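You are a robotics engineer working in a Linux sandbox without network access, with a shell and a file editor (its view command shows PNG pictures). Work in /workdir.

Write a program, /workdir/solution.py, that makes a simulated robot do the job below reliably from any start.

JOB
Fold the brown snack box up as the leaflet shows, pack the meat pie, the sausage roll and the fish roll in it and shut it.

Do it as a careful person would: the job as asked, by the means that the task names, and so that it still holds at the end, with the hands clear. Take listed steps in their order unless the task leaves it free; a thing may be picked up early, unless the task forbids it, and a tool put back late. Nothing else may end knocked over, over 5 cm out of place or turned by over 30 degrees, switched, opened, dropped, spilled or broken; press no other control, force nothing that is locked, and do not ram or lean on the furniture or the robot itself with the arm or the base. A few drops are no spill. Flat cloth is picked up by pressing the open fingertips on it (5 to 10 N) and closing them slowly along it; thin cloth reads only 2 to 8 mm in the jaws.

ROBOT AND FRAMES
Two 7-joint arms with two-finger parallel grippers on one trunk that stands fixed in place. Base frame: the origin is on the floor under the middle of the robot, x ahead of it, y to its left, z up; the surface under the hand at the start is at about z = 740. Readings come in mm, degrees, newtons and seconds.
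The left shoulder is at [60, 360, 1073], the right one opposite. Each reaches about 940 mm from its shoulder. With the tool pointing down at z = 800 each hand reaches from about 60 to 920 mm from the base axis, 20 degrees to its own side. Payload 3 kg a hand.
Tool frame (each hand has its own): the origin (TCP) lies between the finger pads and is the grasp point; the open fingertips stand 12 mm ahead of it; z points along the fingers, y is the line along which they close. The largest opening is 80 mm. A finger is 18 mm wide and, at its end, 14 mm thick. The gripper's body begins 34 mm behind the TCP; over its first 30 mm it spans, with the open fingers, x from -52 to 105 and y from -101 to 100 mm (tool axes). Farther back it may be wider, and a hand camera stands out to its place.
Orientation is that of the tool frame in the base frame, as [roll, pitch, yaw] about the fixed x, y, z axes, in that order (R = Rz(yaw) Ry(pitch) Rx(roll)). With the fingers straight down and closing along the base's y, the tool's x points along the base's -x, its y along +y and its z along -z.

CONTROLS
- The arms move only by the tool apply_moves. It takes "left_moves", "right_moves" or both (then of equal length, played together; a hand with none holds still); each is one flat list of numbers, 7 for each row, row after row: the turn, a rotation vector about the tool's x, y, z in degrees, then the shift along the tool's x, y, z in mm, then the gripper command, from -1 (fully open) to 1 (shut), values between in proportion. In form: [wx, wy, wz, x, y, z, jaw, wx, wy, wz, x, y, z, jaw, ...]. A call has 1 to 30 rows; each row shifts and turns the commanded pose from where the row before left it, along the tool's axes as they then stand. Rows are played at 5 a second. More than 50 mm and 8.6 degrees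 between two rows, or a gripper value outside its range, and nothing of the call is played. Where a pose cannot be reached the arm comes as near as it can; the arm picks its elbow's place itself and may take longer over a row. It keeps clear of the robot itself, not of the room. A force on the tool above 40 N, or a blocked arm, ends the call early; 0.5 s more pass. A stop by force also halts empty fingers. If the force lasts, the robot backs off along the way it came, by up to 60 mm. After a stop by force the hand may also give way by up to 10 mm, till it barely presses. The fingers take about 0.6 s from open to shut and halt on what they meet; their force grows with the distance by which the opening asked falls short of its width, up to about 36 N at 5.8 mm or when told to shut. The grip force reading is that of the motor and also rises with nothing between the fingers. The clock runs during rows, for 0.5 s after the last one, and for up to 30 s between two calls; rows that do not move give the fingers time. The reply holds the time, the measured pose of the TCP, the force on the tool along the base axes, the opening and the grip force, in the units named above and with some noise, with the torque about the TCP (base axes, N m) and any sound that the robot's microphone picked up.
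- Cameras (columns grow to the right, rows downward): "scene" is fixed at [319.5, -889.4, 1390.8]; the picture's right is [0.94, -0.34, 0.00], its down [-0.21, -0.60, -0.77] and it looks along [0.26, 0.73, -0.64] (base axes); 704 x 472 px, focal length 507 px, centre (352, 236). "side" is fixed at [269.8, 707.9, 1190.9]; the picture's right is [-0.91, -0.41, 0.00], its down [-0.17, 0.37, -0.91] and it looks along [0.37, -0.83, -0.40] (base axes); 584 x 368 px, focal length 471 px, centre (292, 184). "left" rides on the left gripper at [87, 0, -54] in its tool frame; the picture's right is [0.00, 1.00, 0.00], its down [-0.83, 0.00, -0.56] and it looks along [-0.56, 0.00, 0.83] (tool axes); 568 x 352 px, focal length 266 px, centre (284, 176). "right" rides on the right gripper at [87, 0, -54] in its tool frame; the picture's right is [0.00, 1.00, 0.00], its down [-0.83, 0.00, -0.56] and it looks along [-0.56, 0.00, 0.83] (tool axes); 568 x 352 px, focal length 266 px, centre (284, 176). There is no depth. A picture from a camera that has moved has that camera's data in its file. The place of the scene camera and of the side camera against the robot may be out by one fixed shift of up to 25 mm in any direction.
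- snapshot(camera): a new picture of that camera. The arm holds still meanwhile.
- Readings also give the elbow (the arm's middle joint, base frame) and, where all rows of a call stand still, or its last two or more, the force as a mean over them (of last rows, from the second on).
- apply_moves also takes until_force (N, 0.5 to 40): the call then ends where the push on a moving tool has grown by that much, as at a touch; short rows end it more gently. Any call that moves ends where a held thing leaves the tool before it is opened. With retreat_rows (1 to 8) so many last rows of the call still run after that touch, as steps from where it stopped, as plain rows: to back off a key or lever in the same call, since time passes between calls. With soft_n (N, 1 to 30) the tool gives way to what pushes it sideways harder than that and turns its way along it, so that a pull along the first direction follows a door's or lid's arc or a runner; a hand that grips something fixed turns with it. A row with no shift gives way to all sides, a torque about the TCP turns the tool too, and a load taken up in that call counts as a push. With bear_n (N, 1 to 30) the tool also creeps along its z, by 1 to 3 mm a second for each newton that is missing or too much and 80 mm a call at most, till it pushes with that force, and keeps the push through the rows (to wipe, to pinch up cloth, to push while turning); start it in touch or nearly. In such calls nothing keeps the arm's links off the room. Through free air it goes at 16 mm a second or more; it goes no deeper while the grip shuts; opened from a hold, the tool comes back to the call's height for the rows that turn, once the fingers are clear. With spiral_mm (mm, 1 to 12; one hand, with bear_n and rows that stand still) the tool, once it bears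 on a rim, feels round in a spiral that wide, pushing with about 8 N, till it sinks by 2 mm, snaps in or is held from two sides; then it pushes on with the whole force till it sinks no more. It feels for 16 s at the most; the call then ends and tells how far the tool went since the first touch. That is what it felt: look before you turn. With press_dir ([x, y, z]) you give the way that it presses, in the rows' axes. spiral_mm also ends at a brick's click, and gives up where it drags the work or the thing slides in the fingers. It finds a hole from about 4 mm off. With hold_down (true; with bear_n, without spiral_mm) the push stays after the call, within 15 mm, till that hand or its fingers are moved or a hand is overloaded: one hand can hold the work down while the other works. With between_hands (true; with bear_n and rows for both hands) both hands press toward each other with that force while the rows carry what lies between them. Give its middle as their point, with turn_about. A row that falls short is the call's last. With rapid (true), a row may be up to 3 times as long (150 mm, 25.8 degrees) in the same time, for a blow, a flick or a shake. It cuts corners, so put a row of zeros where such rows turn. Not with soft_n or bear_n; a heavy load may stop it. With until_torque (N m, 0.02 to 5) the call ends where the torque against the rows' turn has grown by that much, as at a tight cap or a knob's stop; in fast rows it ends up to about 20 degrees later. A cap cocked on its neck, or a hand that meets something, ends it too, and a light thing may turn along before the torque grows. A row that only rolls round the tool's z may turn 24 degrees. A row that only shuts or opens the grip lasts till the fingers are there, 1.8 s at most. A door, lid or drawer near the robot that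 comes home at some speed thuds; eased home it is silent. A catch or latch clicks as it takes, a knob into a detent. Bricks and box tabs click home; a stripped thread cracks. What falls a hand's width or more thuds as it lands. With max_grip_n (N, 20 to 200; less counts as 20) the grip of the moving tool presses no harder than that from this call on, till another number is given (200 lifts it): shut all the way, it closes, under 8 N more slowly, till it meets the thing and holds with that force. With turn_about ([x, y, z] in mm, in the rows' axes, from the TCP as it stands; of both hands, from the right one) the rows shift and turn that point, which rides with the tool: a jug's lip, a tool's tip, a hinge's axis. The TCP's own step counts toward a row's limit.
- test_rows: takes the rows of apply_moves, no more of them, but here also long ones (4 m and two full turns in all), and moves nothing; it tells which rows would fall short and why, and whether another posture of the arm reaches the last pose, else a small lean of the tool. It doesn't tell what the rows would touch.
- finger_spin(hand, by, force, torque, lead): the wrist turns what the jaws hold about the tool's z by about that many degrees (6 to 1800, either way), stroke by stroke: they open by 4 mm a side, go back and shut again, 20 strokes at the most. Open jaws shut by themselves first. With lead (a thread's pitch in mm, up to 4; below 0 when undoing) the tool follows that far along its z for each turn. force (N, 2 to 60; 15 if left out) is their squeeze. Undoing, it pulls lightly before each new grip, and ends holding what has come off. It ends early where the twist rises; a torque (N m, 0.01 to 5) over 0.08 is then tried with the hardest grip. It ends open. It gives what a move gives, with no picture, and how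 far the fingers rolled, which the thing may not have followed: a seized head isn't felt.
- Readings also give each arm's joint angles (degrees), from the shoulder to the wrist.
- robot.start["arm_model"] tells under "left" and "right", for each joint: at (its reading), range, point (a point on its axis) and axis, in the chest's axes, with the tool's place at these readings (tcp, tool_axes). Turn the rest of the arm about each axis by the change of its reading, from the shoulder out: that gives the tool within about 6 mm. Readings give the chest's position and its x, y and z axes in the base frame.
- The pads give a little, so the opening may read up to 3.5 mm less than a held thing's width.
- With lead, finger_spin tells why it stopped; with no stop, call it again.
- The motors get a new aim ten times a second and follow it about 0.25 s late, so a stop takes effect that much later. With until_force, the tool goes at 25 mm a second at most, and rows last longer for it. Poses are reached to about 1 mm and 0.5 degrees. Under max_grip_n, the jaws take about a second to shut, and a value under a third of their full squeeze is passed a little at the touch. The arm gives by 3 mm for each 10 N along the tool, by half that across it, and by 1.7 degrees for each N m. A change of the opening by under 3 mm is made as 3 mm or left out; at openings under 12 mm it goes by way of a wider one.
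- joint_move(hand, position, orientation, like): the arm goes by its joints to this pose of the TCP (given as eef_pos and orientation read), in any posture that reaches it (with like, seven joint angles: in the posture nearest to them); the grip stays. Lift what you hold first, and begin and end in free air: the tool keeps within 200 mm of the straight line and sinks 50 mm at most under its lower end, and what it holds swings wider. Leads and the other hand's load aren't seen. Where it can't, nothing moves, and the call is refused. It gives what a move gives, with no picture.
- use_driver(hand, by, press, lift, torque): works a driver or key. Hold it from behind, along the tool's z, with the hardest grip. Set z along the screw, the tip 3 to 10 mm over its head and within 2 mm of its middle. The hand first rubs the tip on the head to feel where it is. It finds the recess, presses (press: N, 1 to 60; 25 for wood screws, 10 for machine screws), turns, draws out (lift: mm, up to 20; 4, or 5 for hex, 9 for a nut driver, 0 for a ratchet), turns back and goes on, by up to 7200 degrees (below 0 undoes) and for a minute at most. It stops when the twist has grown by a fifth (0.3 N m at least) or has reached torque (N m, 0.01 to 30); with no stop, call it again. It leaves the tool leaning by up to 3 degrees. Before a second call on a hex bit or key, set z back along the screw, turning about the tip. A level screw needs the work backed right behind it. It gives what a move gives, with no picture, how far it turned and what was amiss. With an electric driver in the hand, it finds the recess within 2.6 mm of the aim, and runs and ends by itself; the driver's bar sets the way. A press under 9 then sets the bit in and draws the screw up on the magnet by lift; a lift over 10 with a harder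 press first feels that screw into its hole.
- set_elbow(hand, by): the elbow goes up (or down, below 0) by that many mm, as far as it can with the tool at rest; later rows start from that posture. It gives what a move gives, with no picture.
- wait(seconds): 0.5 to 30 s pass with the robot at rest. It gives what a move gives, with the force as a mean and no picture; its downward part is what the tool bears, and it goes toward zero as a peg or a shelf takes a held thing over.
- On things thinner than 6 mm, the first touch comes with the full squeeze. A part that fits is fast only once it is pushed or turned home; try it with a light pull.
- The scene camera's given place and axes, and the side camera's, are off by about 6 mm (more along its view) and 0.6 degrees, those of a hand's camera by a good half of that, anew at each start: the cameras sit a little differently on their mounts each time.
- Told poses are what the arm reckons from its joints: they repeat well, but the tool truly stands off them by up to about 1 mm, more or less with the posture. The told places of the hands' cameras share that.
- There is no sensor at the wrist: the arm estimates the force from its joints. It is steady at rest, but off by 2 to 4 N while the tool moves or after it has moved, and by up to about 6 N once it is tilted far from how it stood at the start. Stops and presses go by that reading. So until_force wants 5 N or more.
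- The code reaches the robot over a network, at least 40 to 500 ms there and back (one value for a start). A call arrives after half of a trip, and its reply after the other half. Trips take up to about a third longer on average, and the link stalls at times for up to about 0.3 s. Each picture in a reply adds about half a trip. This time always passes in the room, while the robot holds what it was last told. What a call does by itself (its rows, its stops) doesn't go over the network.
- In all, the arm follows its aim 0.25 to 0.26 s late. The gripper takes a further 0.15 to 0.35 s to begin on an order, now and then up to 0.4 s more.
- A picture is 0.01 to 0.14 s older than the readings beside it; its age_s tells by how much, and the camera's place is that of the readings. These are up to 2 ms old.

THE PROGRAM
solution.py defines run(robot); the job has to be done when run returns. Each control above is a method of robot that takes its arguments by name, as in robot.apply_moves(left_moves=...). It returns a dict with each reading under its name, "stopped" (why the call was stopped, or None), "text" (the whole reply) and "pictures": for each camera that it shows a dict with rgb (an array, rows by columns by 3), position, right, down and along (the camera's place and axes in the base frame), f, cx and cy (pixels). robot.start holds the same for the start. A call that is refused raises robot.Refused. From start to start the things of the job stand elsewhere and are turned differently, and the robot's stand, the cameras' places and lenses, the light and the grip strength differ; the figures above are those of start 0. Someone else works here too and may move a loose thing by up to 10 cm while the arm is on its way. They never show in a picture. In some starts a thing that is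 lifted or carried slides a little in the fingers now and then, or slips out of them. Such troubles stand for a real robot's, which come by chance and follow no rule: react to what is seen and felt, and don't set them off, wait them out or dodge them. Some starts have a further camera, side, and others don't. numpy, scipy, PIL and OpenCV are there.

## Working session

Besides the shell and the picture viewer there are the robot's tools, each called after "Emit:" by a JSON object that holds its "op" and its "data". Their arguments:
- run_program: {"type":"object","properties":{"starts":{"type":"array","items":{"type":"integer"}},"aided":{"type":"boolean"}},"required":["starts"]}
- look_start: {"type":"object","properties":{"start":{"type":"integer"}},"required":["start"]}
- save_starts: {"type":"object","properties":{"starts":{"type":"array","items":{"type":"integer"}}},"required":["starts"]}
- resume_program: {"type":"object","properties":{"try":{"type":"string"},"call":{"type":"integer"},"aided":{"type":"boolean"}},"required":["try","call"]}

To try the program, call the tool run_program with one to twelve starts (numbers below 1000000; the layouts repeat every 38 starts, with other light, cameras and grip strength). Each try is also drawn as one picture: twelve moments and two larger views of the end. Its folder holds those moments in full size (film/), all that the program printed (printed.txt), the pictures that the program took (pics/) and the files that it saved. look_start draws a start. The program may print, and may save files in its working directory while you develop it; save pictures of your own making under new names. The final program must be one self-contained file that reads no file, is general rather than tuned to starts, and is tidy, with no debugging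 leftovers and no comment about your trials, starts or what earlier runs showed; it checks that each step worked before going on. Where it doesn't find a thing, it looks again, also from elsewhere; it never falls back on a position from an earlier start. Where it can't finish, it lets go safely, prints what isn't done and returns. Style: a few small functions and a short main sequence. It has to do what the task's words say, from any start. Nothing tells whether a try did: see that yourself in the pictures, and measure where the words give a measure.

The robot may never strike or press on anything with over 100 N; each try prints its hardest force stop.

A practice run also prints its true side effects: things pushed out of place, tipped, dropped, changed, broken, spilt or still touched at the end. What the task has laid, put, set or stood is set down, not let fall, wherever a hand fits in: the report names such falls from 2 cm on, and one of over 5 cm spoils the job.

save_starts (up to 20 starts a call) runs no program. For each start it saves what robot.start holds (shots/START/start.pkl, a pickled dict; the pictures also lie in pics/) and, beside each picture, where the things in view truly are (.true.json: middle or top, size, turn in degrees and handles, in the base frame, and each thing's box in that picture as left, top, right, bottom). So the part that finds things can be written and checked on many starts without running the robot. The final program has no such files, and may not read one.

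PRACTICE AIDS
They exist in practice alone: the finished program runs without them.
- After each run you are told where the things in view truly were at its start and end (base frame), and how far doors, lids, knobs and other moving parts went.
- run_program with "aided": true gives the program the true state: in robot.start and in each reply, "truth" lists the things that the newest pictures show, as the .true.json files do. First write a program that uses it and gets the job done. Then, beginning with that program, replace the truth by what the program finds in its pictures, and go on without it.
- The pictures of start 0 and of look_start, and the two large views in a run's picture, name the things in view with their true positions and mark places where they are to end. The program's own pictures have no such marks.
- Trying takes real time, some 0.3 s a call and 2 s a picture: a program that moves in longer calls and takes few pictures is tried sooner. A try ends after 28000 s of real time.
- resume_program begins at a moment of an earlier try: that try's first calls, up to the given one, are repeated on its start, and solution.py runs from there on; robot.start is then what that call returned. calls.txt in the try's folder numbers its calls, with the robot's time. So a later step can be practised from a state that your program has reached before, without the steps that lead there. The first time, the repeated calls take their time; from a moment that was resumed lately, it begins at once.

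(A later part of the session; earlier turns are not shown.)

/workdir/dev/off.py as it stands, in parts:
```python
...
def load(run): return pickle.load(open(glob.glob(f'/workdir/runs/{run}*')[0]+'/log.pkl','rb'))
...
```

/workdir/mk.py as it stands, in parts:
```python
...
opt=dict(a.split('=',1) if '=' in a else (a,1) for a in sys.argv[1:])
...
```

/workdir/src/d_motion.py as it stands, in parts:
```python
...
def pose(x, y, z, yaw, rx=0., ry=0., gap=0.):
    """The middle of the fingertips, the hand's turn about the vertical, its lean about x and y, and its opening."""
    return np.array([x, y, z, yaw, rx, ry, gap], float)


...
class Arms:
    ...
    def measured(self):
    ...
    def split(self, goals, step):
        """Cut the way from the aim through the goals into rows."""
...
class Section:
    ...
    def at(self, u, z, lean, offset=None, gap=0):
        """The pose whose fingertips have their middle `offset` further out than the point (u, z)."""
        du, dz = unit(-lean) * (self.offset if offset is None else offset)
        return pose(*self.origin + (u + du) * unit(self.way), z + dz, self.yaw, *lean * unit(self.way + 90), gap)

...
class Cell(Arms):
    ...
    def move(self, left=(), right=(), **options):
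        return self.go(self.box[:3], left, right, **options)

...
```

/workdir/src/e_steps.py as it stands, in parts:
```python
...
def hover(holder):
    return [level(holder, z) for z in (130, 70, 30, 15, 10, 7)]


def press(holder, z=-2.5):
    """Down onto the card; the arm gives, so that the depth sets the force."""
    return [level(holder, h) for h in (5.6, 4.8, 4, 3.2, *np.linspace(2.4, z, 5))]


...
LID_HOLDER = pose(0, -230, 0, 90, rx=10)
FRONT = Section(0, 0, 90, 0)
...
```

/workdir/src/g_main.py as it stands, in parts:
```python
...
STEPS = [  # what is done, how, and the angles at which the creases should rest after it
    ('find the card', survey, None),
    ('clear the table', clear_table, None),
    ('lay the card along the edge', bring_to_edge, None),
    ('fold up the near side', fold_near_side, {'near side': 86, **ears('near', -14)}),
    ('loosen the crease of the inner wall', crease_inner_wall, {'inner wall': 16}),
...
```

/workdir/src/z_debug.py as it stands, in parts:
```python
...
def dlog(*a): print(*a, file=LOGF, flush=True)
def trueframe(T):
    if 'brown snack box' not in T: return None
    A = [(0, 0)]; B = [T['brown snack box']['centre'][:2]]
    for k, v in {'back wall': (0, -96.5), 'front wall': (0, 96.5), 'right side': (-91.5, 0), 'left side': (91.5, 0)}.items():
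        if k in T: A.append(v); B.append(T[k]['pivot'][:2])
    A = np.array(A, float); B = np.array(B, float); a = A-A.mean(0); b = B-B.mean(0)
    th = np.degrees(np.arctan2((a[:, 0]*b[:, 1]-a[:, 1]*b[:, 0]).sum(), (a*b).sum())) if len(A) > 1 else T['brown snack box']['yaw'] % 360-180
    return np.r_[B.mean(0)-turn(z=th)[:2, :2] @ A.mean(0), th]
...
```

```bash
cd /workdir; cat src/f_pack.py src/g_main.py src/z_debug.py mk.py dev/x1.py dev/lg.py
```

```text
# ---------------------------------------------------------------- pastries

PASTRIES = {  # width, the opening that holds it without a dent, and its place in the box
    'meat pie': (57, 50, (-37, 19, -90)),
    'sausage roll': (38, 35, (46, 19, -90)),
    'fish roll': (30, 27, (9, -60, 0))}


def footprint(place, length=115, width=55):
    return placed(np.mgrid[-0.5:0.5:11j, -0.5:0.5:9j].reshape(2, -1).T * (length, width), place)


def offset(place, other):
    """How far the other place is off: along, across and turned."""
    return np.abs([*placed(other[:2] - place[:2], (0, 0, -place[2])), (other[2] - place[2] + 90) % 180 - 90])


def grasp_at(place, gap):
    """The grasp in a pastry's frame. Far from the shoulder the hand has to lean back to get there."""
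    x, y = SHOULDER['left'] - place[:2]
    lean = np.degrees(np.arcsin(np.clip((np.hypot(x, y) - 790) / 219, 0, 0.4)))
    return level(pose(0, 0, 0, 0, *lean * unit(np.degrees(np.arctan2(y, x)) - place[2] + 90), gap), 2.5)


def vantage_views(cell):
    for x, y in ((0, 250), (60, 450), (0, 0), (200, 250)):
        cell.rise(130)
        cell.go(BASE, [pose(cell.edge + x, y, 380, 0, gap=80)] * 2)
        yield cell.view('left')


def sight(cell, place):
    """The kind and place of the pastry nearest to where one is expected."""
    seen = [blob for blob in blobs(cell.view('left'), cell.box) if np.linalg.norm(blob[0][:2] - place[:2]) < 130]
    if not seen:
        return None, place
    found, width = min(seen, key=lambda blob: np.linalg.norm(blob[0][:2] - place[:2]))
    found[2] = place[2] + (found[2] - place[2] + 90) % 180 - 90
    return min(PASTRIES, key=lambda kind: abs(PASTRIES[kind][0] + 2 - width)), found


def close_in(cell, place, kinds):
    """Come down over a pastry of one of these kinds, aiming anew till it is seen right under the open jaws."""
    for _ in range(4):
        cell.go(place, [moved(level(grasp_at(place, 80), 30), back=120)] * 2)
        kind, found = sight(cell, place)
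        if kind not in kinds:
            break
        if (offset(place, found) < (30, 30, 20)).all():
            grasp = grasp_at(found, PASTRIES[kind][0] + 18)
            cell.go(found, [level(grasp, 100), level(grasp, 62)])
            cell.go(found, [level(grasp, 42)] * 2, until_force=6)
            check, place = sight(cell, found)
            if check and (offset(found, place) < (12, 5, 8)).all():
                return kind, found
            cell.rise(130)
        else:
            place = found
    return None, place


def expect_hold(cell, kind):
    if not cell.holds_pastry():
        raise Failed(f'the {kind} is not in the fingers')


def carry(cell, kind, place, goal, height, floor):
    """Take a pastry from under the jaws, carry it at this height and set it down on a floor of that height."""
    width, gap, _ = PASTRIES[kind]
    grasp = grasp_at(place, width + 18)
    if not cell.go(place, [level(grasp, 42), grasp, grasp], until_force=6):
        if cell.aim[0, 2] > grasp[2] + 7:
            raise Failed(f'something is in the way beside the {kind}')
        grasp[2] = cell.aim[0, 2] + 1.5
    grasp[6] = gap
    cell.go(place, [grasp])
    expect_hold(cell, kind)
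    cell.go(place, [moved(grasp, z=z) for z in (3, 8, 16, height)], step=15)
    expect_hold(cell, kind)
    frames = np.linspace(place, goal, int(max(np.abs(goal - place) / (18, 18, 5))) + 2)
    cell.go(BASE, [in_base(moved(grasp, z=height), frame) for frame in frames])
    expect_hold(cell, kind)
    cell.go(goal, [moved(grasp, z=floor + 2)], until_force=6)
    loose = moved(cell.aim[0], gap=width + 7)
    cell.go(BASE, [loose, loose, level(loose, 80)], step=20)


def work_zone(cell):
    """The part of the table that the card and the hands go over while the box is folded."""
    far = max(500, cell.edge + 105) + 210
    card = np.vstack(outlines(cell.box))[:, :2]
    corners = [(300, -600), (far, -600), (far, 150), (300, 150), placed((125, 195), cell.box[:3])]
    return cv2.convexHull(np.vstack([card, corners]).astype(np.float32))


def in_the_way(place, zone, margin):
    near = max(cv2.pointPolygonTest(zone, point.tolist(), True) for point in footprint(place)) > -margin
    return near or np.linalg.norm(place[:2] - SHOULDER['left']) > 800 - margin


def parking_spot(view, place, width, zone):
    spots = np.insert(np.mgrid[400:880:12, 0:660:12].reshape(2, -1).T, 2, -90, axis=1)
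    for spot in spots[np.linalg.norm(spots[:, :2] - place[:2], axis=1).argsort()]:
        ground = np.insert(footprint(spot, 135, width + 54), 2, 0, axis=1)
        if sample(view.green, view.project(ground)).min() > 0.5 and not in_the_way(spot, zone, 38):
            return spot.astype(float)
    raise Failed('there is no free spot on the table')


def clear_table(cell):
    """Set aside the pastries that lie where the card has to go, or too far off to be packed with the hand upright."""
    zone = work_zone(cell)
    for _ in range(7):
        for view in vantage_views(cell):
            places = [place for place, _ in blobs(view, cell.box)]
            if len(places) >= len(PASTRIES):
                break
        blocking = [place for place in places if in_the_way(place, zone, 18)]
        if not blocking:
            return
        kind, place = close_in(cell, max(blocking, key=lambda place: place[1]), PASTRIES)
        if kind:
            carry(cell, kind, place, parking_spot(view, place, PASTRIES[kind][0], zone), 33, 0)
    raise Failed('a pastry is still in the way')


def fetch(cell, kind):
    for view in vantage_views(cell):
        for place, _ in sorted(blobs(view, cell.box), key=lambda blob: abs(blob[1] - PASTRIES[kind][0] - 4)):
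            found, place = close_in(cell, place, [kind])
            if found:
                return place
    raise Failed(f'the {kind} is not to be seen')


def pack(cell, kind):
    shift(cell, max(500, cell.edge + 105), -25)
    cell.move(right=[pose(20, -420, 250, 90, gap=80)])
    place = fetch(cell, kind)
    x, y, angle = PASTRIES[kind][2]
    slot = np.r_[placed((x, y), cell.box[:3]), cell.box[2] + angle]
    carry(cell, kind, place, slot, 68, 2 * HALF)
    cell.go(slot, [pose(0, 0, 150, 0, gap=80)] * 2)
    seen, place = sight(cell, slot)
    if seen != kind or (offset(slot, place) > (12, 8, 12)).any():
        raise Failed(f'the {kind} does not lie in its place')


# ---------------------------------------------------------------- shutting

def lid_point(angle, s, off=0.):
    """(y, z) of the lid's outer face, s from its crease, with the back wall upright."""
    return (-96.4, 54.35) + s * unit(90 - angle) + (HALF + off) * unit(180 - angle)


def on_lid_back(angle, off=0):
    s = np.interp(angle, (0, 42, 60), (165, 90, 55))
    return Section(0, 0, 90, 90).at(*lid_point(angle, s, off), -np.interp(angle, (0, 30), (38, 28)), -9)


def on_flap(lid, flap, s=25, off=0):
    point = lid_point(lid, 183, -HALF) + s * unit(90 - lid - flap) + (HALF + off) * unit(180 - lid - flap)
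    return Section(0, 0, 90, -90).at(*point, 22)


def astride_lid(angle, out=0, up=0, gap=60):
    """Open jaws over the box's back edge: one finger steadies the back wall and the other one bears on the lid."""
    rest = 90 - angle
    lean = rest + np.degrees(np.arcsin((unit(rest) @ (12.35, 0.9) + HALF) / gap))
    return FRONT.at(-97 - out, 42 + up, -lean, gap / 2, gap)


def swing_lid_over(cell):
    lid = Section(0, -96.6, -90, 90, 236)
    way = [lid.on(angle, np.interp(angle, (25, 70), (55, 35)), 18) for angle in np.linspace(17, 90, 22)]
    grip = pose(91.5, 55, 38, -90, rx=-38)
    take_wall(cell, 'left', grip, 24,
              right=[pose(0, -420, 230, 90, rx=20), moved(way[0], y=-70, z=60), moved(way[0], y=-50), way[0]])
    cell.move([moved(grip, z=-z) for z in (1, 2, 3)])
    cell.move(right=way + [on_lid_back(angle) for angle in np.linspace(0, 42, 15)])
    clear = moved(grip, back=35, gap=24)
    cell.move([grip, *leave_wall(grip, 24)[:2], clear, moved(clear, y=90, z=20, gap=0), pose(0, 160, 140, -90, rx=-22)])
    cell.move(right=[on_lid_back(angle) for angle in (*np.linspace(42, 60, 9), *[60] * 5)])


def shut_lid(cell):
    """Swing the lid over, steer its flap in behind the front wall, and press it home."""
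    swing_lid_over(cell)
    cell.move([on_flap(60, 58, off=off) for off in (25, 8, 2)] + [on_flap(60, 66), on_flap(60, 75)])
    cell.move(right=[moved(on_lid_back(60), y=-20, z=25), astride_lid(57, 25, 45), astride_lid(57, 12, 8),
                     astride_lid(58, 4), astride_lid(60), astride_lid(60)])
    course = ((61, 83, 25), (62, 90, 27), (64, 96, 29), (66, 102, 30), (68, 104, 30), (70, 105, 30), (72, 105, 30),
              (74, 105, 30), (76, 105, 30), (78, 103, 26), (80, 100, 21), (82, 97, 15))
    cell.move([on_flap(*key) for key in course], [astride_lid(key[0]) for key in course], step=4)
    cell.move([on_flap(82, 97, 15, off) for off in (2, 4, 8, 16)] + [pose(0, 160, 90, -90, rx=-22)])
    cell.move(right=[astride_lid(angle) for angle in (*range(83, 93), *[92] * 15, 90, 86)]
              + [astride_lid(82, 3), astride_lid(80, 15, 10), astride_lid(80, 40, 100)])


# ---------------------------------------------------------------- the job

def ears(side, angle):
    return {f'{side} {end} ear': angle for end in ('front', 'back')}


STEPS = [  # what is done, how, and the angles at which the creases should rest after it
    ('find the card', survey, None),
    ('clear the table', clear_table, None),
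    ('lay the card along the edge', bring_to_edge, None),
    ('fold up the near side', fold_near_side, {'near side': 86, **ears('near', -14)}),
    ('loosen the crease of the inner wall', crease_inner_wall, {'inner wall': 16}),
    ('fold up the far side', fold_far_side, {'far side': 86, **ears('far', -14)}),
    ('turn in the front ears', turn_front_ears, {'near front ear': 80, 'far front ear': 80}),
    ('turn in the back ears', turn_back_ears, {'near back ear': 80, 'far back ear': 80}),
    ('fold the inner wall', fold_inner_wall, {'inner wall': 84}),
    ('raise the front wall', raise_front_wall, {'front wall': 49, 'inner wall': 82}),
    ('roll the inner wall over', roll_inner_wall, {'front wall': 90, 'inner wall': 180, 'near side': 90, 'far side': 90,
                                                   'near front ear': 90, 'far front ear': 90}),
    ('tuck in the back ears', tuck_back_ears, {'near back ear': 96, 'far back ear': 96}),
    ('raise the back wall', raise_back_wall, {'back wall': 26}),
    ('fold the near wing', fold_near_wing, {'back wall': 24, 'near wing': 95}),
    ('fold the far wing', fold_far_wing, {'back wall': 24, 'far wing': 95}),
    ('fold the flap', fold_flap, {'back wall': 24, 'flap': 58}),
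    ('pack the meat pie', partial(pack, kind='meat pie'), None),
    ('pack the sausage roll', partial(pack, kind='sausage roll'), None),
    ('pack the fish roll', partial(pack, kind='fish roll'), {}),
    ('shut the lid', shut_lid, {'back wall': 90, 'lid': 90, 'flap': 90})]


def attempt(cell, name, action, expected):
    """Do a step and check it; where it went wrong, let go, look at how things stand and try again."""
    for _ in range(3):
        try:
            action(cell)
            if expected is not None:
                cell.look(expected)
            wrong = [crease for crease, angle in (expected or {}).items()
                     if angle > 0 and abs(cell.angle(crease) - angle) > min(14, angle / 2)]
            if not wrong:
                return True
            print(f'Could not {name}: the {wrong[0]} stands at {cell.angle(wrong[0]):.0f} degrees.')
        except (Failed, cell.robot.Refused) as trouble:
            print(f'Could not {name}: {trouble}.')
            recover(cell)
    return False


def recover(cell):
    """Set down a pastry that is still held, open both hands, draw them back and look at the box."""
    with contextlib.suppress(Failed, cell.robot.Refused):
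        if cell.holds_pastry():
            cell.go(BASE, [level(cell.aim[0], 4)], until_force=6)
        loose = [moved(p, gap=min(max(p[6] + 12, 24), 80)) for p in cell.aim]
        cell.go(BASE, *([p, p, moved(p, back=40)] for p in loose))
    with contextlib.suppress(Failed, cell.robot.Refused):
        if cell.edge:
            cell.look()


def run(robot):
    cell = Cell(robot)
    for k, step in enumerate(STEPS):
        if not attempt(cell, *step):
            print('Not done:', ', '.join(name for name, *_ in STEPS[k:]) + '.')
            return
    print('The box is folded, packed and shut.')


# ================= DEBUG
import pickle, time
np.set_printoptions(precision=1, suppress=True, linewidth=170)
TN = {'near side': 'right side', 'far side': 'left side', 'front wall': 'front wall', 'back wall': 'back wall', 'lid': 'lid', 'flap': 'lid flap',
      'near wing': 'right lid wing', 'far wing': 'left lid wing', 'near front ear': 'right front ear', 'far front ear': 'left front ear',
      'near back ear': 'right back ear', 'far back ear': 'left back ear'}
LOG = []; TRUTH = {}; LOGF = open('log.txt', 'w')
def dlog(*a): print(*a, file=LOGF, flush=True)
def trueframe(T):
    if 'brown snack box' not in T: return None
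    A = [(0, 0)]; B = [T['brown snack box']['centre'][:2]]
    for k, v in {'back wall': (0, -96.5), 'front wall': (0, 96.5), 'right side': (-91.5, 0), 'left side': (91.5, 0)}.items():
        if k in T: A.append(v); B.append(T[k]['pivot'][:2])
    A = np.array(A, float); B = np.array(B, float); a = A-A.mean(0); b = B-B.mean(0)
    th = np.degrees(np.arctan2((a[:, 0]*b[:, 1]-a[:, 1]*b[:, 0]).sum(), (a*b).sum())) if len(A) > 1 else T['brown snack box']['yaw'] % 360-180
    return np.r_[B.mean(0)-turn(z=th)[:2, :2] @ A.mean(0), th]
def _view(self, hand):
    r = self.robot.snapshot(camera=hand); T = {t['name'].replace('brown snack box ', ''): t for t in r.get('truth') or []}
    TRUTH.update(T); LOG.append(dict(hand=hand, picture=r['pictures'][hand], truth=T, box=self.box.copy(), mount=self.mounts[hand].copy(), clock=self.reading['clock'], step=STEP[0], aim=self.aim.copy()))
    return View(hand, r['pictures'][hand], self.mounts[hand])
Cell.view = _view
def report(cell, tag):
    tf = trueframe(TRUTH); o = []
    for c in CREASES:
        t = TRUTH.get(TN.get(c), {}).get('now')
        if c == 'inner wall' and 'wall top' in TRUTH and c in TRUTH: t = TRUTH['wall top']['now']+TRUTH[c]['now']
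        if abs(cell.angle(c)) > 2 or abs(t or 0) > 2: o.append(''.join(w[0] for w in c.split())+('l' if c in ('flap', 'front wall') else '')+f'={cell.angle(c):.0f}/'+(f'{t:.0f}' if t is not None else '?'))
    dlog(f"  [{cell.reading['clock']:.0f}] {tag} {cell.box[:3]} err {cell.box[:3]-tf if tf is not None else None} n={SUP[0]}", *o, 'q3', *(int(cell.reading[h+'_joint angles'][2]) for h in HANDS))
SUP = [0]; STEP = ['']; _fe = fit_edges
def fit_edges(*a):
    r = _fe(*a); SUP[0] = r[1]; return r
_look = Cell.look
def look(self, expected=None):
    TRUTH.clear(); _look(self, expected); report(self, 'look')
Cell.look = look
_play = Arms.play; NC = [0]
def play(self, path, **guard):
    s = _play(self, path, **guard); r = self.reading
    extra = [l for l in r['text'].split('\n') if not l.startswith(('clock', 'left_', 'right_', 'chest', 'stops so')) and 'joints allow' not in l]
    e = (self.measured()-path[-1])[:, :3]; I = lambda v: ','.join(str(int(round(x))) for x in v); B = self.box[:3]
    loc = lambda p: in_base(moved(p, *-B[:2]), (0, 0, -B[2]))
    if extra or np.abs(e).max() > 7.5 or VERBOSE: dlog(f"    [{r['clock']:.1f}]", *(f"{h[0].upper()} {I(loc(path[-1][k]))} e {I(e[k])} F {I(r[h+'_force'])} {r[h+'_opening']}/{r[h+'_finger_force']:.0f} q {I(np.array(r[h+'_joint angles'])[[0,2,4,6]])} |" for k, h in enumerate(HANDS)), *extra)
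    return s
Arms.play = play
_sight = sight
def sight(cell, place):
    TRUTH.clear(); k, p = _sight(cell, place); t = TRUTH.get(k)
    dlog(f"  [{cell.reading['clock']:.0f}] sight z={cell.aim[0,2]:.0f} {k} {p} off {offset(place, p)}", t and f"err {placed(p[:2]-t['centre'][:2], (0,0,-cell.aim[0,3]))} {(p[2]-t['yaw']+90)%180-90:.0f}")
    return k, p
_eh = expect_hold
def expect_hold(cell, kind):
    dlog('    hold', kind, cell.reading['left_opening'], cell.reading['left_finger_force'], cell.aim[0]); _eh(cell, kind)
_attempt = attempt
def attempt(cell, name, action, expected):
    STEP[0] = name; dlog(f"[{cell.reading['clock']:.0f}] {name}")
    def once(c):
        TRIES[0] += 1
        if TRIES[0] > MAXTRIES: raise SystemExit
        try: action(c)
        except (Failed, c.robot.Refused) as e: dlog('  FAILED', e); raise
    TRIES = [0]
    ok = _attempt(cell, name, once, expected)
    if action is survey: report(cell, 'survey'); dlog('  edge', cell.edge, cell.mounts)
    STATES.append((name, cell.reading['clock'], cell.box.copy(), cell.edge, {h: m.copy() for h, m in cell.mounts.items()}, cell.aim.copy()))
    if name == LAST: raise SystemExit
    return ok
STATES = []; _run = run
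def run(robot):
    try:
        if RESUME:
            cell = Cell(robot); name, _, cell.box, cell.edge, cell.mounts, cell.aim = RESUME
            names = [s[0] for s in STEPS]
            for step in STEPS[names.index(name)+1:]:
                if not attempt(cell, *step): break
        else: _run(robot)
    except SystemExit: pass
    finally: pickle.dump((LOG, STATES), open('log.pkl', 'wb'))
import sys,glob,pickle,numpy as np
# usage: mk.py [final] [last=STEP] [tries=N] [verbose=1] [resume=RUNDIR:STEP]
opt=dict(a.split('=',1) if '=' in a else (a,1) for a in sys.argv[1:])
src=''.join(open(f).read() for f in sorted(glob.glob('/workdir/src/[a-y]*.py')))
if 'final' not in opt:
    res='None'
    if 'resume' in opt:
        d,st=opt['resume'].split(':'); d=glob.glob(f'/workdir/runs/{d}*')[0]
        S=[s for s in pickle.load(open(d+'/log.pkl','rb'))[1] if st in s[0]][0]
        res=f"({S[0]!r},0,np.array({S[2].tolist()}),{float(S[3])},{{h:np.array(m) for h,m in {({h:m.tolist() for h,m in S[4].items()})}.items()}},np.array({S[5].tolist()}))"
        calls=[l.split() for l in open(d+'/calls.txt') if l[0].isdigit()]
        k=max(i for i,c in enumerate(calls) if float(c[1])<=S[1]+0.06 and c[3]!='snapshot')
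        print('try',d.split('/')[-1],'call',calls[k][0],calls[k:k+3])
    last=[l.split("'")[1] for l in src.split('\n') if l.startswith("    ('") and opt.get('last','@') in l]
    src+=open('/workdir/src/z_debug.py').read()+f"\nLAST={last[0] if last else None!r}; MAXTRIES={opt.get('tries',3)}; VERBOSE={opt.get('verbose',0)}; RESUME={res}\n"
    if 'extra' in opt: src+=open(opt['extra']).read()
open('/workdir/solution.py','w').write(src); compile(src,'solution.py','exec'); print(len(src.split('\n')),'lines')
def play(self, path, **guard):
    s=None
    if len(path)>22 and STEP[0].startswith('lay'):
        for a,b in ((0,11),(11,14),(14,16),(16,18)):
            s=_play(self,path[a:b],**guard); r=self.reading; e=(self.measured()-path[b-1])[:,:3]
            dlog(b,self.aim[0],e[0],e[1],np.array(r['left_force']),np.array(r['right_force']),r['left_opening'],np.array(r['left_joint angles']).round(),s)
            self.view('left'); dlog('    ',trueframe(TRUTH),TRUTH.get('left front ear',{}).get('now'))
            if s: raise SystemExit
        raise SystemExit
    return _play(self,path,**guard)
Arms.play=play
import sys,glob,re
# lg.py RUN [from] [mode: s = short]
for d in sorted(glob.glob(f'/workdir/runs/{sys.argv[1]}*')):
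    L=open(d+'/log.txt').read().split('\n'); frm=sys.argv[2] if len(sys.argv)>2 else ''; mode=sys.argv[3] if len(sys.argv)>3 else ''
    print('==',d.split('/')[-1],[l[:12] for l in L if l.startswith('  edge')][:1]); on=False; prev={}
    for l in L:
        on=on or frm in l
        if ' look ' in l:
            t=dict(re.findall(r'(\w+)=(-?\d+/\S+)',l))
            for k,v in t.items():
                e,tr=v.split('/')
                if k in prev and abs(int(e)-prev[k])<=2 and (tr=='?' or abs(int(e)-int(tr))<=4): l=l.replace(f' {k}={v}','')
                prev[k]=int(e)
        if not on or l.startswith('  edge') or l.startswith('    hold') and 'h' not in mode: continue
        if 's' in mode and (('sight' in l and 'None' not in l) or 'held thing' in l or l.endswith('|')): continue
        if l.startswith('  FAILED') and ('row' in l): l=l[:8]
        l=re.sub(r' +',' ',l).replace('(the readings are from after the stop)','').replace('; the commanded pose is now the measured one','').replace('out of reach, approached as far as the arm can','OOR').replace('the force on the tool passed its limit at','LIMIT')
        print(l[:290],end='\n' if l[:1]!='[' else ' ')
```

```bash
cd /workdir; cat src/b_vision.py src/c_pastry.py; ls runs | tail -20; python dev/lg.py 087 "raise the front" s | cut -c1-260 | head -90
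```

```text
# ---------------------------------------------------------------- seeing

class View:
    """A hand camera's picture, sorted into green table and warm-coloured things on it."""

    def __init__(self, hand, picture, mount):
        self.hand, self.picture, self.mount = hand, picture, mount
        self.rgb = picture['rgb'].astype(np.float32)
        smooth = cv2.GaussianBlur(self.rgb, (0, 0), 1)
        red, green, blue = np.moveaxis(smooth / (smooth.sum(2, keepdims=True) + 12), 2, 0)
        self.green = ndimage.binary_opening((green - red > 0.05) & (green - blue > 0.05), iterations=2)
        self.warm = (red - green > 0.03) & (red - blue > 0.11)
        self.table = np.zeros(self.green.shape, np.uint8)
        if self.green.any():
            cv2.fillConvexPoly(self.table, cv2.convexHull(cv2.findNonZero(self.green.astype(np.uint8))), 1)
        self.votes = (self.warm * self.table - 1. * self.green).astype(np.float32)

    def camera(self):
        axes = np.array([self.picture[k] for k in ('right', 'down', 'along')], float).T
        return axes @ turn(*self.mount[3:]), self.picture['position'] - TABLE + axes @ self.mount[:3]

    def project(self, points):
        axes, place = self.camera()
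        p, c = (points - place) @ axes, self.picture
        return p[..., :2] * c['f'] / np.maximum(p[..., 2:], 20) + (c['cx'] - 0.5, c['cy'] - 0.5)

    def ground(self, pixels, z):
        """Where the rays of these pixels meet the height z."""
        axes, place = self.camera()
        c = self.picture
        rays = np.insert((pixels - (c['cx'] - 0.5, c['cy'] - 0.5)) / c['f'], 2, 1, axis=-1) @ axes.T
        return place[:2] + rays[..., :2] * (z - place[2]) / rays[..., 2:]

    def cover(self, outlines):
        mask = np.zeros(self.green.shape, np.uint8)
        for outline in outlines:
            cv2.fillPoly(mask, [np.round(16 * self.project(outline)).astype(np.int32)], 1, shift=4)
        return mask


def sample(image, pixels):
    return ndimage.map_coordinates(image, [pixels[..., 1], pixels[..., 0]], np.float32, order=1)


def panel_frames(state):
    """Each panel's axes and origin, for a state made of the box's x, y, angle and the angles of its creases."""
    frames = {'floor': (turn(z=state[2]), np.array([state[0], state[1], HALF]))}
    for name, angle in zip(CREASES, state[3:]):
        parent, (x, y, way), _ = PANELS[name]
        axes, origin = frames[parent]
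        fold = turn(*unit(way - 90) * angle)
        frames[name] = axes @ fold, origin + axes @ ((x, y, 0) - fold @ (x, y, 0))
    return frames


def outlines(state):
    return [PANELS[name][2] @ axes[:, :2].T + origin for name, (axes, origin) in panel_frames(state).items()]


def rim():
    """Points along all panels' edges: the panel's number, the point, the way along the edge and the way out."""
    rows = []
    for k, (_, _, outline) in enumerate(PANELS.values()):
        outline = np.array(outline, float)
        sense = np.sign(cv2.contourArea(outline.astype(np.float32), True))
        for a, b in zip(outline, np.roll(outline, -1, 0)):
            length = np.linalg.norm(b - a)
            dx, dy = (b - a) / length
            rows += [(k, *(a + s * np.array([dx, dy])), dx, dy, sense * dy, -sense * dx)
                     for s in np.arange(4, length - 3, 7)]
    rows = np.array(rows)
    return rows[:, 0].astype(int), rows[:, 1:3], rows[:, 3:5], rows[:, 5:]


RIM = rim()


def rim_points(state):
    """The rim in the base frame: points, ways along, ways out and the panels' normals."""
    axes, origins = (np.array(part)[RIM[0]] for part in zip(*panel_frames(state).values()))
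    points, along, out = (np.einsum('nij,nj->ni', axes[:, :, :2], part) for part in RIM[1:])
    return points + origins, along, out, axes[:, :, 2]


def match_edges(view, state, reach):
    """Find the card's border with the table near each rim point that the model shows against the table."""
    points, along, out, normals = rim_points(state)
    pixels = view.project(points)
    across = (view.project(points + along) - pixels)[:, ::-1] * (1, -1)
    across /= np.linalg.norm(across, axis=1, keepdims=True) + 1e-9
    across *= np.sign(((view.project(points + out) - pixels) * across).sum(1, keepdims=True))
    faces = HALF * normals * np.sign(((view.project(points + normals) - pixels) * across).sum(1, keepdims=True))
    pixels = view.project(points + faces)
    free = sample(view.cover(outlines(state)), pixels + 3 * across) < 0.1
    steps = np.arange(-reach - 3, reach + 3.1, 0.5)
    line = pixels[:, None] + steps[:, None] * across[:, None]
    tint = sample(view.rgb[..., 1] - view.rgb[..., 0], line)
    fits = (sample(view.warm, line[:, :-12]) > 0.9) & (sample(view.green, line[:, 12:]) > 0.9)
    fits &= (tint[:, 5:-7] < 0) & (tint[:, 7:-5] > 0)
    cost = np.where(fits, np.abs(steps[6:-6]), np.inf)
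    found = np.flatnonzero(free & np.isfinite(cost.min(1)))
    first = cost[found].argmin(1)
    window = tint[found[:, None], first[:, None] + np.arange(13)]
    inside, outside = window[:, :2].mean(1, keepdims=True), window[:, -2:].mean(1, keepdims=True)
    shift = steps[first] - 0.25 + 0.5 * ((outside - window) / (outside - inside + 1e-6)).clip(0, 1).sum(1)
    return found, faces[found], across[found], pixels[found] + shift[:, None] * across[found]


def fit_edges(views, state, slack, calibrate=False):
    """Refine the state (and the cameras' mounts) on the card's borders. Returns it and how many points agree."""
    mounts = list({view.hand: view.mount for view in views}.values()) if calibrate else []
    prior = np.concatenate([state, *mounts])
    slack = np.concatenate([slack] + [(5, 5, 10, 0.6, 0.6, 0.6)] * len(mounts))

    def misses(values):
        for k, mount in enumerate(mounts):
            mount[:] = values[len(state) + 6 * k:][:6]
        points = rim_points(values[:len(state)])[0]
        return np.concatenate([((view.project(points[found] + faces) - seen) * across).sum(1)
                               for view, (found, faces, across, seen) in zip(views, matches)])

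    values = prior.copy()
    for reach in (14, 10, 6, 4, 3, 3):
        matches = [match_edges(view, values[:len(state)], reach) for view in views]
        miss = misses(values)
        slopes = np.array([misses(values + 0.05 * step) - miss for step in np.eye(len(values))]).T / 0.05
        change = np.zeros(len(values))
        for _ in range(4):
            weighted = slopes.T / (1 + ((miss + slopes @ change) * 4 / reach) ** 2)
            change = np.linalg.solve(weighted @ slopes + np.diag(slack ** -2.),
                                     (prior - values) / slack ** 2 - weighted @ miss)
        values += change
        miss = misses(values)
    return values[:len(state)], int((np.abs(miss) < 1).sum())


def overlap(views, state):
    shapes = outlines(state)
    return sum(float((view.votes * view.cover(shapes)).sum()) for view in views)


def settle(views, state):
    """Shift and turn the model till it covers the most card and the least table."""
    best = overlap(views, state)
    for size in (24, 12, 6, 3):
        steps = np.eye(3, len(state)) * [[size], [size], [size / 4]]
        while True:
            score, trial = max(((overlap(views, state + step), state + step) for step in (*steps, *-steps)),
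                               key=lambda pair: pair[0])
            if score <= best:
                break
            best, state = score, trial
    return state


def search(views, state):
    """Try the model everywhere on the table."""
    grid = np.mgrid[400:860:20, -400:200:20].reshape(2, -1).T
    results = []
    for angle in range(-60, 61, 6):
        points, _, out, _ = rim_points(np.r_[0, 0, angle, state[3:]])
        inner = (points - 14 * out)[::6] + np.insert(grid, 2, 0, axis=1)[:, None]
        scores = sum(sample(view.votes, view.project(inner)).sum(1) for view in views)
        results.append((scores.max(), *grid[scores.argmax()], angle))
    trials = [settle(views, np.r_[pose, state[3:]]) for _, *pose in sorted(results)[-3:]]
    return max(trials, key=lambda trial: overlap(views, trial))


def blobs(view, state):
    """The pastry-like things in a view, each as its place (x, y, way of its length) and its width."""
    box = view.cover(outlines(state)) > 0
    yellow = cv2.GaussianBlur(view.rgb[..., 0] - view.rgb[..., 2], (0, 0), 1)
    card = np.median(yellow[box & view.warm]) if (box & view.warm).any() else 0
    near_box = ndimage.binary_dilation(box, iterations=4)
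    mask = ndimage.binary_fill_holes(view.warm & np.where(near_box, yellow > 1.45 * card, view.table > 0))
    labels, _ = ndimage.label(ndimage.binary_opening(mask, iterations=2))
    found = []
    for k in np.flatnonzero(np.bincount(labels.ravel())[1:] > 80) + 1:
        blob = labels == k
        ring = ndimage.binary_dilation(blob, iterations=6) & ~ndimage.binary_dilation(blob, iterations=3)
        middle, (length, width), way = cv2.minAreaRect(view.ground(np.argwhere(blob)[:, ::-1], 12).astype(np.float32))
        if width > length:
            length, width, way = width, length, way + 90
        if (view.green | near_box)[ring].mean() > 0.5 and 80 < length < 160 and 20 < width < 85:
            found.append((np.array([*middle, (way + 135) % 180 - 135]), width))
    return found
082_start18
082_start22
082_start27
082_start34
082_start35
083_start27
084_start27
085_start18
085_start22
085_start27
085_start34
085_start35
086_start22
086_start27
086_start34
086_start35
087_start22
087_start27
087_start31
087_start34
== 087_start22 ['  edge 380.6']
[394] raise the front wall  [422] look [ 474.7 -137.1 -0.2] err [ 1. -2.8 -0.1] n=224 fwl=48/50 iw=80/77 fs=82/? q3 22 23
[422] roll the inner wall over  [453.1] L 45,92,13,0,0,0,34 e 1,1,0 F -1,1,0 33.9/0 q 46,-5,6,37 | R 0,-230,9,90,10,0,0 e 0,0,-1 F 0,0,-1 0.0/18 q -26,21,10,-106 | heard: click, click
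 [460] look [ 518.6 -140.4 -0.4] err [-0.2 -2.2 -0.2] n=390 fwl=88/90 iw=177/179 ns=89/89 nfe=84/90 fs=89/? ffe=83/90 q3 23 26
[460] tuck in the back ears  [473] look [559.3 -10.9 -0.1] err [-0.5 -2.1 -0.1] n=436 nfe=84/90 ffe=83/90 q3 33 36
 [507] look [557.9 -11.2 -0. ] err [-0.3 -1.4 0.4] n=417 nfe=85/90 nbe=96/? ffe=83/90 fbe=96/95 q3 32 41
[507] raise the back wall  [546] look [557.5 -10.2 0.1] err [-0.4 -1.5 0.1] n=397 bw=22/22 nfe=85/90 ffe=83/90 q3 33 32
[546] fold the near wing  [562] look [496.2 -1. 36.1] err [-0.5 -2. 0.1] n=304 nfe=85/90 ffe=83/90 q3 20 23
 [613] look [496.2 -0.4 36.3] err [-0.8 -2.4 0.1] n=315 nw=97/95 nfe=85/90 ffe=83/90 q3 22 23
[613] fold the far wing  [631] look [499.3 -24.4 0.3] err [-0.5 -1.4 0.3] n=354 nfe=84/90 ffe=83/90 q3 25 19
 [676] look [498.4 -23.9 0.3] err [-0.8 -1.6 0.3] n=343 nfe=84/90 fw=97/96 ffe=83/90 q3 27 25
[676] fold the flap  [713] look [498.1 -23.1 0.4] err [-0.5 -1.4 0.1] n=373 fl=57/56 nfe=83/90 ffe=83/90 q3 26 18
[713] pack the meat pie  [742.2] L -37,19,7,-90,0,0,50 e 1,1,1 F 1,1,0 50.5/2 q 24,15,-23,-31 | R 20,-420,250,90,0,0,80 e 0,0,1 F 0,1,0 80.0/0 q -18,8,1,-101 | stopped in row 2 (left hand): the force on the tool changed by as much as was asked; the commanded p
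[746] pack the sausage roll  [782.8] L 46,19,7,-90,0,0,35 e 0,-1,1 F 1,1,0 35.1/2 q 22,15,-20,-39 | R 20,-420,250,90,0,0,80 e 0,0,0 F -1,1,2 80.0/0 q -18,8,1,-101 | stopped in row 2 (left hand): the force on the tool changed by as much as was asked; the comman
[786] pack the fish roll  [829] look [500.8 -21.2 0.2] err [-0.4 -1.2 0.2] n=399 nfe=83/90 ffe=83/90 q3 24 24
[829] shut the lid  [880] look [501.2 -19.9 -0.1] err [ 0.3 -1.6 -0.1] n=421 bw=86/88 l=91/93 fl=90/86 nfe=82/90 ffe=83/90 fbe=96/91 q3 30 21

== 087_start27 ['  edge 381.7']
[284] raise the front wall  [309] look [ 483. -110.6 2.9] err [ 1.8 -2.5 -0.1] n=224 fwl=47/50 fs=81/? q3 19 27
[309] roll the inner wall over  [323.6] L 0,84,13,0,0,0,26 e 1,-4,24 F 0,1,0 36.2/1 q 50,-7,8,40 | R 0,-230,-1,90,10,0,0 e 2,-3,6 F 1,0,2 0.0/28 q -21,19,6,-102 | stopped in row 3 (left hand): LIMIT 40 N 
 FAILED
 [324.7] L 1,79,4,0,0,0,26 e 0,0,28 F -1,1,2 24.2/2 q 50,-7,8,40 | R 2,-233,5,90,9,0,0 e 0,0,0 F 0,1,1 0.0/28 q -21,19,6,-102 | stopped in row 1 (left hand): the force on the tool changed by as much as was asked; the commanded pose now lies on the row's line, 
 [332] look [ 486. -127. 3.2] err [ 1.4 -1.9 -0. ] n=226 fwl=50/52 iw=98/110 ns=86/86 fs=86/? ffe=78/84 q3 25 25
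 [343.7] L 0,78,38,0,-6,0,36 e 0,-9,30 F 1,1,0 72.0/0 q -15,56,22,2 | R 0,-230,-1,90,10,0,0 e 2,-3,6 F 0,1,1 10.0/0 q -22,18,8,-106 | stopped in row 19 (right hand): LIMIT 40 N 
 [347.0] L 0,84,13,0,0,0,26 e 2,-10,43 F 1,-1,2 36.4/1 q 45,-1,7,41 | R 0,-230,-1,90,10,0,0 e 2,-3,6 F 2,-1,0 0.0/0 q -22,19,9,-107 | stopped in row 14 (left hand): LIMIT 50 N 
 FAILED
 [347.9] L 1,74,6,0,-4,0,26 e 0,0,51 F 1,1,4 26.2/0 q 45,-1,7,41 | R 2,-233,5,90,10,-1,0 e 0,1,0 F 3,0,1 0.0/0 q -22,19,9,-107 | stopped in row 1 (left hand): the force on the tool changed by as much as was asked; the commanded pose now lies on the row's line,
 [356] look [ 488.3 -155.3 3.5] err [ 0.6 -1.7 0.2] n=259 iw=98/111 nfe=80/85 ffe=78/85 q3 23 24

== 087_start31 ['  edge 531.2']
[363] raise the front wall  [389] look [ 558.7 -188.2 0.8] err [ 0.4 -1.4 0. ] n=191 fwl=47/48 iw=81/80 fs=82/? q3 22 26
[389] roll the inner wall over  [429.8] L -100,150,220,-90,0,0,80 e 0,0,0 F 2,0,0 79.6/0 q 34,12,-3,-42 | R 20,-280,250,90,0,0,80 e 1,0,0 F 2,-1,1 79.6/0 q -39,27,-2,-101 | heard: thud, thud

== 087_start34 ['  edge 530.0']
[329] raise the front wall  [354] look [ 554.4 -190.6 1.7] err [-0.4 -1.8 -0.1] n=187 fwl=49/50 iw=79/77 fs=81/? q3 21 26
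[354] roll the inner wall over  [391.2] L -45,92,130,0,0,0,34 e -1,-1,0 F 0,1,1 34.6/0 q 49,-3,2,46 | R 0,-230,130,90,10,0,0 e 1,1,0 F 2,0,0 0.0/25 q -40,30,5,-106 | heard: thud
```

```bash
cd /workdir; ls dev; ls dev/e* 2>/dev/null | head -50; python - <<'E'
import json,glob
f=glob.glob('shots/0/pics/*scene*.true.json')+glob.glob('shots/0/*scene*.true.json')
print(f)
T=json.load(open(f[0]))
T=T if isinstance(T,list) else T.get('things',T)
for t in T:
    if 'wall' in t['name'] or 'leaflet' in t['name'] or t['name']=='brown snack box': print(t)
E
```

```text
e1.py
e10.py
e11.py
e12.py
e13.py
e14.py
e15.py
e16.py
e17.py
e18.py
e19.py
e2.py
e20.py
e21.py
e22.py
e23.py
e24.py
e25.py
e26.py
e27.py
e28.py
e29.py
e3.py
e30.py
e31.py
e32.py
e4.py
e5.py
e6.py
e7.py
e8.py
e9.py
ed.py
edge.py
edge2.py
edges.txt
handprof.py
kin.py
l002.png
l004.png
l007.png
l009.png
l011.png
l014.png
l016.png
l018.png
l021.png
lay.py
lg.py
lg.sh
lib0.py
lib1.py
lib2.py
m_a.png
m_b.png
m_c.png
mock.py
mont.py
o014.png
o016.png
o018.png
o021.png
off.py
ortho.py
summ.py
t.png
t1.py
t2.png
tv1.py
tv2.py
x1.py
dev/e1.py
dev/e10.py
dev/e11.py
dev/e12.py
dev/e13.py
dev/e14.py
dev/e15.py
dev/e16.py
dev/e17.py
dev/e18.py
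dev/e19.py
dev/e2.py
dev/e20.py
dev/e21.py
dev/e22.py
dev/e23.py
dev/e24.py
dev/e25.py
dev/e26.py
dev/e27.py
dev/e28.py
dev/e29.py
dev/e3.py
dev/e30.py
dev/e31.py
dev/e32.py
dev/e4.py
dev/e5.py
dev/e6.py
dev/e7.py
dev/e8.py
dev/e9.py
dev/ed.py
dev/edge.py
dev/edge2.py
dev/edges.txt
['shots/0/pics/000_scene.true.json']
{'name': 'brown snack box', 'centre': [600.0, -181.0, 741.0], 'size': [183.0, 193.0, 3.0], 'yaw': 175.0, 'tilt': 0, 'foot_top_z': [740.0, 743.0], 'box': [322, 215, 438, 293]}
{'name': 'brown snack box back wall', 'centre': [591.0, -304.0, 741.0], 'moves': 'turns', 'axis': [-1.0, 0.08, 0.0], 'pivot': [593.0, -277.0, 741.0], 'now': -0.0, 'shut_open': [90.0, 0.0], 'box': [344, 274, 450, 315]}
{'name': 'brown snack box front wall', 'centre': [610.0, -58.0, 741.0], 'moves': 'turns', 'axis': [1.0, -0.08, 0.0], 'pivot': [608.0, -85.0, 741.0], 'now': -0.0, 'shut_open': [90.0, 0.0], 'box': [316, 201, 404, 229]}
```

```bash
cd /workdir; cat dev/e19.py; ls runs | sed 's/_start.*//' | uniq | tr '\n' ' '; grep -l "click" runs/*/printed.txt runs/*/log.txt 2>/dev/null
```

```text
def roll2(b):
    sync(b, 'right', 10); hold(b, 'right', tool(90, rx=10), 0, -230, press=7)
    b.go(left=[jaws(0, 150, 100, 15, 80), jaws(0, 150, 60, 20, 80), jaws(0, 142, 39, 20, 80)])
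    last = (142, 39, 20, 80)
    for p in ((96, 42, 25, 80), (97, 42, 42, 80), (97, 42, 42, 48), (97, 39, 12, 40), (97, 32, 0, 36), (97, 13, 0, 36), (97, 13, 0, 26), (97.5, 14, 0, 18), (98, 15, 0, 11), (98, 15, 0, 7)):
        b.go(left=jawpath(last, p), step=8); last = p
        if p[1] < 35: brief(b, str(p), cams=('left','side'))
    b.still('left', 5, op=0); brief(b, 'shut')
    b.still('left', 4, op=30); brief(b, 'open'); lift(b, 'left', 80)
    lift(b, 'right', 100); refresh(b); show(b, 'end')
def run(robot):
    b = Bot(robot); refresh(b)
    roll2(b)
003 004 005 006 007 008 009 010 011 012 013 014 015 016 017 018 019 020 021 022 023 024 025 026 027 028 029 030 031 032 033 034 035 036 037 038 039 040 041 042 043 044 045 046 047 048 049 050 051 052 053 054 055 056 057 058 059 060 061 062 063 064 065 066 067 068 069 070 071 072 073 074 075 076 077 078 079 080 081 082 083 084 085 086 087 runs/049_start18/printed.txt
runs/086_start35/printed.txt
runs/086_start35/log.txt
runs/087_start22/log.txt
```

```bash
cd /workdir; python mk.py resume=087_start27:"raise the front" last=roll;  python mk.py resume=087_start31:"raise the front" last=roll; python mk.py resume=087_start22:"raise the front" last=roll; python mk.py resume=087_start34:"raise the front" last=roll; ls runs/087_start27 runs/087_start27/film
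```

```text
try 087_start27 call 121 [['121', '308.6', 's', 'apply_moves'], ['122', '308.6', 's', 'snapshot'], ['123', '308.8', 's', 'snapshot']]
1119 lines
try 087_start31 call 155 [['155', '388.6', 's', 'apply_moves'], ['156', '388.8', 's', 'snapshot'], ['157', '389.2', 's', 'snapshot']]
1119 lines
try 087_start22 call 168 [['168', '421.7', 's', 'joint_move'], ['169', '422.0', 's', 'snapshot'], ['170', '422.5', 's', 'snapshot']]
1119 lines
try 087_start34 call 143 [['143', '354.2', 's', 'apply_moves'], ['144', '354.4', 's', 'snapshot'], ['145', '354.6', 's', 'snapshot']]
1119 lines
runs/087_start27:
calls.txt
film
film.png
log.pkl
log.txt
pics
printed.txt
solution.py

runs/087_start27/film:
00_0s.png
01_18s.png
02_48s.png
03_76s.png
04_93s.png
05_111s.png
06_145s.png
07_172s.png
08_208s.png
09_252s.png
10_316s.png
11_356s.png
```

```bash
cd /workdir; cat runs/049_start18/printed.txt | cut -c1-330; grep -n "def jaws" -A14 dev/lib*.py | head -60; python dev/lg.py 086_start35 "roll the" | cut -c1-300
```

```text
frame [ 490.8 -109.2] 2.4
[295.2] held R p[   0.7 -229.7    4.9] e[0.7 0.3 3.1] F[-1.7  0.5  7.5] op 0.0 20.6
shut0 fw=90 wt=69 iw=110 rs=90 ls=90 rfe=90 [491.0, -105.0, 741.0] 0 L [-1.   4.5  1.5] R [ 0.8 -0.8  6.3] 9.9 26.1
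[298.8]  L p[ 1.3 97.6 13.7] e[1.3 5.6 0.7] F[-0.8  4.5  1.5] op 9.9 26.1
wait0 fw=90 wt=71 iw=109 rs=90 ls=90 rfe=90 [491.0, -105.0, 741.0] 0 L [-0.3  3.9  0.9] R [ 0.1 -0.8  8.9] 9.2 25.8
[303.7]  L p[ 1.4 98.  13.9] e[1.4 6.  0.9] F[ 0.1 -0.7 -1.6] op 34.2 0.0 heard: click, click
shut1 fw=90 wt=83 iw=98 rs=90 ls=90 rfe=90 [491.0, -105.0, 742.0] 0 L [-0.3 -0.9 -1.7] R [ 0.  -0.5  9.1] 9.2 25.7
[305.8]  L p[ 1.3 97.9 14.1] e[1.3 5.9 1.1] F[-0.3 -0.9 -1.7] op 9.2 25.7
wait1 fw=90 wt=83 iw=98 rs=90 ls=90 rfe=90 [491.0, -105.0, 742.0] 0 L [ 0.5 -0.9 -1.4] R [-0.2 -0.4  9.4] 9.2 25.6
shut2 fw=90 wt=85 iw=96 rs=90 ls=90 rfe=90 [491.0, -105.0, 742.0] 0 L [-0.8  1.7 -0.5] R [ 0.4 -0.4  8.8] 9.2 26.1
[312.6]  L p[ 1.4 97.6 13.7] e[1.4 5.6 0.7] F[-0.7  1.7 -0.5] op 9.2 26.1
wait2 fw=90 wt=85 iw=96 rs=90 ls=90 rfe=90 [491.0, -105.0, 742.0] 0 L [-0.3  1.8 -0.5] R [ 0.4 -0.4  8.9] 9.2 25.8
open fw=90 wt=85 iw=94 rs=90 ls=90 rfe=90 [491.0, -105.0, 742.0] 0 L [ 0.2  0.6 -1.7] R [ 0.1 -0.7  9.2] 30.3 0.0
frame [ 491.2 -104.6] 2.3
[321] end wt=85 iw=94 fw=90 rfe=90 ls=90 rs=90 llw=1 lbe=78 [491.0, -105.0, 742.0] -178.0 0
dev/lib2.py:80:def jaws(yaw, y, z, lean, g, x=0):
dev/lib2.py-81-    """long axis along Y; (y, z) is the inner tip corner of the +y finger; lean>0: top toward +y"""
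dev/lib2.py-82-    R = rot('x', -lean); return R @ tool(yaw), np.array([x, y, z]) + R @ [0, -g/2, 0], g
dev/lib2.py-83-def chain(al, ph, d, n=0):
dev/lib2.py-84-    """point on the inner wall, d from its hinge, n off its outer face"""
dev/lib2.py-85-    h3 = min(ph, max(ph/2, 80)) if ph < 160 else ph/2
dev/lib2.py-86-    p = np.array([96.5, 1.35]) + 53*np.array(cs(al)) + 6.8*np.array(cs(al+ph-h3)) + d*np.array(cs(al+ph))
dev/lib2.py-87-    return p + n*np.array(cs(al+ph-90))
dev/lib2.py-88-
dev/lib2.py-89-def hold(b, h, R, x, y, press=9, g=0):
dev/lib2.py-90-    d = 9*abs(R[2, 0]) + (14+g/2)*abs(R[2, 1])
dev/lib2.py-91-    b.go(**{h: [(R, [x, y, 70], g), (R, [x, y, 20+d], g), (R, [x, y, 10+d], g), (R, [x, y, 6+d], g)] + [(R, [x, y, z+d], g) for z in np.arange(5, 4.4-press, -0.8)]})
dev/lib2.py-92-
dev/lib2.py-93-def hold(b, h, R, x, y, press=9, g=0):
dev/lib2.py-94-    d = 9*abs(R[2, 0]) + (14+g/2)*abs(R[2, 1])
== 086_start35 ['  edge 479.9']
[424] roll the inner wall over  [448.0] L 0,92,13,0,0,0,34 e 0,1,1 F 0,0,0 9.0/38 q 37,3,-4,42 | R 0,-230,-1,90,10,0,0 e 1,-1,6 F 0,0,2 0.0/30 q -9,7,23,-114 | stopped in row 5 (right hand): LIMIT 40 N 
 FAILED
 [450.5] L 0,94,54,0,-1,0,46 e 0,0,-1 F -2,0,-1 46.0/0 q 37,4,-3,42 | R 1,-238,44,90,10,0,24 e 0,0,0 F 1,1,-1 24.0/0 q -9,6,21,-112 | heard: click, click
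 [457] look [ 538.4 -141.2 -0.9] err [-0.4 0. -0.2] n=236 fwl=87/90 iw=177/179 ns=82/89 nfe=80/90 fs=89/? ffe=79/90 q3 18 2
 FAILED the tabs did not click
 [502] look [ 540.5 -141.7 -1.1] err [ 0.9 -0.1 -0.2] n=242 ns=82/89 nfe=81/90 ffe=80/90 q3 42 1
```

```bash
cd /workdir; python - <<'E'
s=open('mk.py').read()
old=s[s.index("        d,st=opt['resume']"):s.index("    last=[")]
new='''        ds,st=opt['resume'].split(':'); res='['
        for d in ds.split(','):
            d=glob.glob(f'/workdir/runs/{d}*')[0]
            S=[s for s in pickle.load(open(d+'/log.pkl','rb'))[1] if st in s[0]][0]
            res+=f"({S[0]!r},{S[1]},np.array({S[2].tolist()}),{float(S[3])},{{h:np.array(m) for h,m in {({h:m.tolist() for h,m in S[4].items()})}.items()}},np.array({S[5].tolist()})),"
            calls=[l.split() for l in open(d+'/calls.txt') if l[0].isdigit()]
            k=max(i for i,c in enumerate(calls) if float(c[1])<=S[1]+0.06 and c[3]!='snapshot')
            print('try',d.split('/')[-1],'call',calls[k][0])
        res+=']'
'''
open('mk.py','w').write(s.replace(old,new))
s=open('src/z_debug.py').read()
s=s.replace("cell.mounts, cell.aim = RESUME\n","cell.mounts, cell.aim = min(RESUME, key=lambda r: abs(r[1]-robot.start['clock']))\n")
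s=s.replace("STATES = []; _run = run",'''def probe(cell, tag, cams=('scene', 'left')):
    T = {}
    for c in cams:
        r = cell.robot.snapshot(camera=c); T.update({t['name'].replace('brown snack box ', ''): t for t in r.get('truth') or []})
    tf = trueframe(T); r = cell.reading; e = (cell.measured()-cell.aim)[:, :3]
    dlog(f"  [{r['clock']:.0f}] {tag} d={tf-cell.box[:3] if tf is not None else None} z={T.get('brown snack box', {}).get('centre', [0,0,0])[2]}", *(f"{''.join(w[0] for w in k.split())}={t['now']:.0f}" for k, t in T.items() if abs(t.get('now', 0)) > 2),
         'eL', e[0], 'eR', e[1], 'FL', np.array(r['left_force']), 'FR', np.array(r['right_force']), r['left_opening'], 'clicks', cell.clicks)
STATES = []; _run = run''')
open('src/z_debug.py','w').write(s)
E
cat > dev/x2.py <<'E'
def roll_inner_wall(cell):
    def jaws(y, z, lean, gap):
        return FRONT.at(y, z, lean, -gap / 2, gap)
    keys = [((142, 39, 20, 80), 0), ((96, 42, 25, 80), 12), ((97, 42, 42, 80), 5), ((97, 42, 42, 48), 8),
            ((97, 39, 12, 40), 2), ((97, 32, 0, 36), 1), ((97, 22, 0, 36), 3), ((97, 13, 0, 36), 3), ((97, 13, 0, 26), 3)]
    cell.move([jaws(150, 130, 15, 80), jaws(150, 60, 20, 80), jaws(*keys[0][0])], hover(LID_HOLDER))
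    cell.move(right=press(LID_HOLDER)); probe(cell, 'start')
    cell.clicks = 0
    for (a, _), (b, n) in zip(keys, keys[1:]):
        try: cell.move([jaws(*key) for key in np.linspace(a, b, n + 1)[1:]], step=8)
        finally: probe(cell, str(b))
    for gap in (18, 11, 7, 0, 0, 14):
        cell.move([pose(0, 92, 14, 0, gap=gap)]*3); probe(cell, gap)
    raise SystemExit
STEPS[10] = (STEPS[10][0], roll_inner_wall, STEPS[10][2])
E
python mk.py resume=087_start27,087_start31,087_start22,087_start34:"raise the front" last=roll extra=dev/x2.py tries=1
```

```text
try 087_start27 call 121
try 087_start31 call 155
try 087_start22 call 168
try 087_start34 call 143
1141 lines
```

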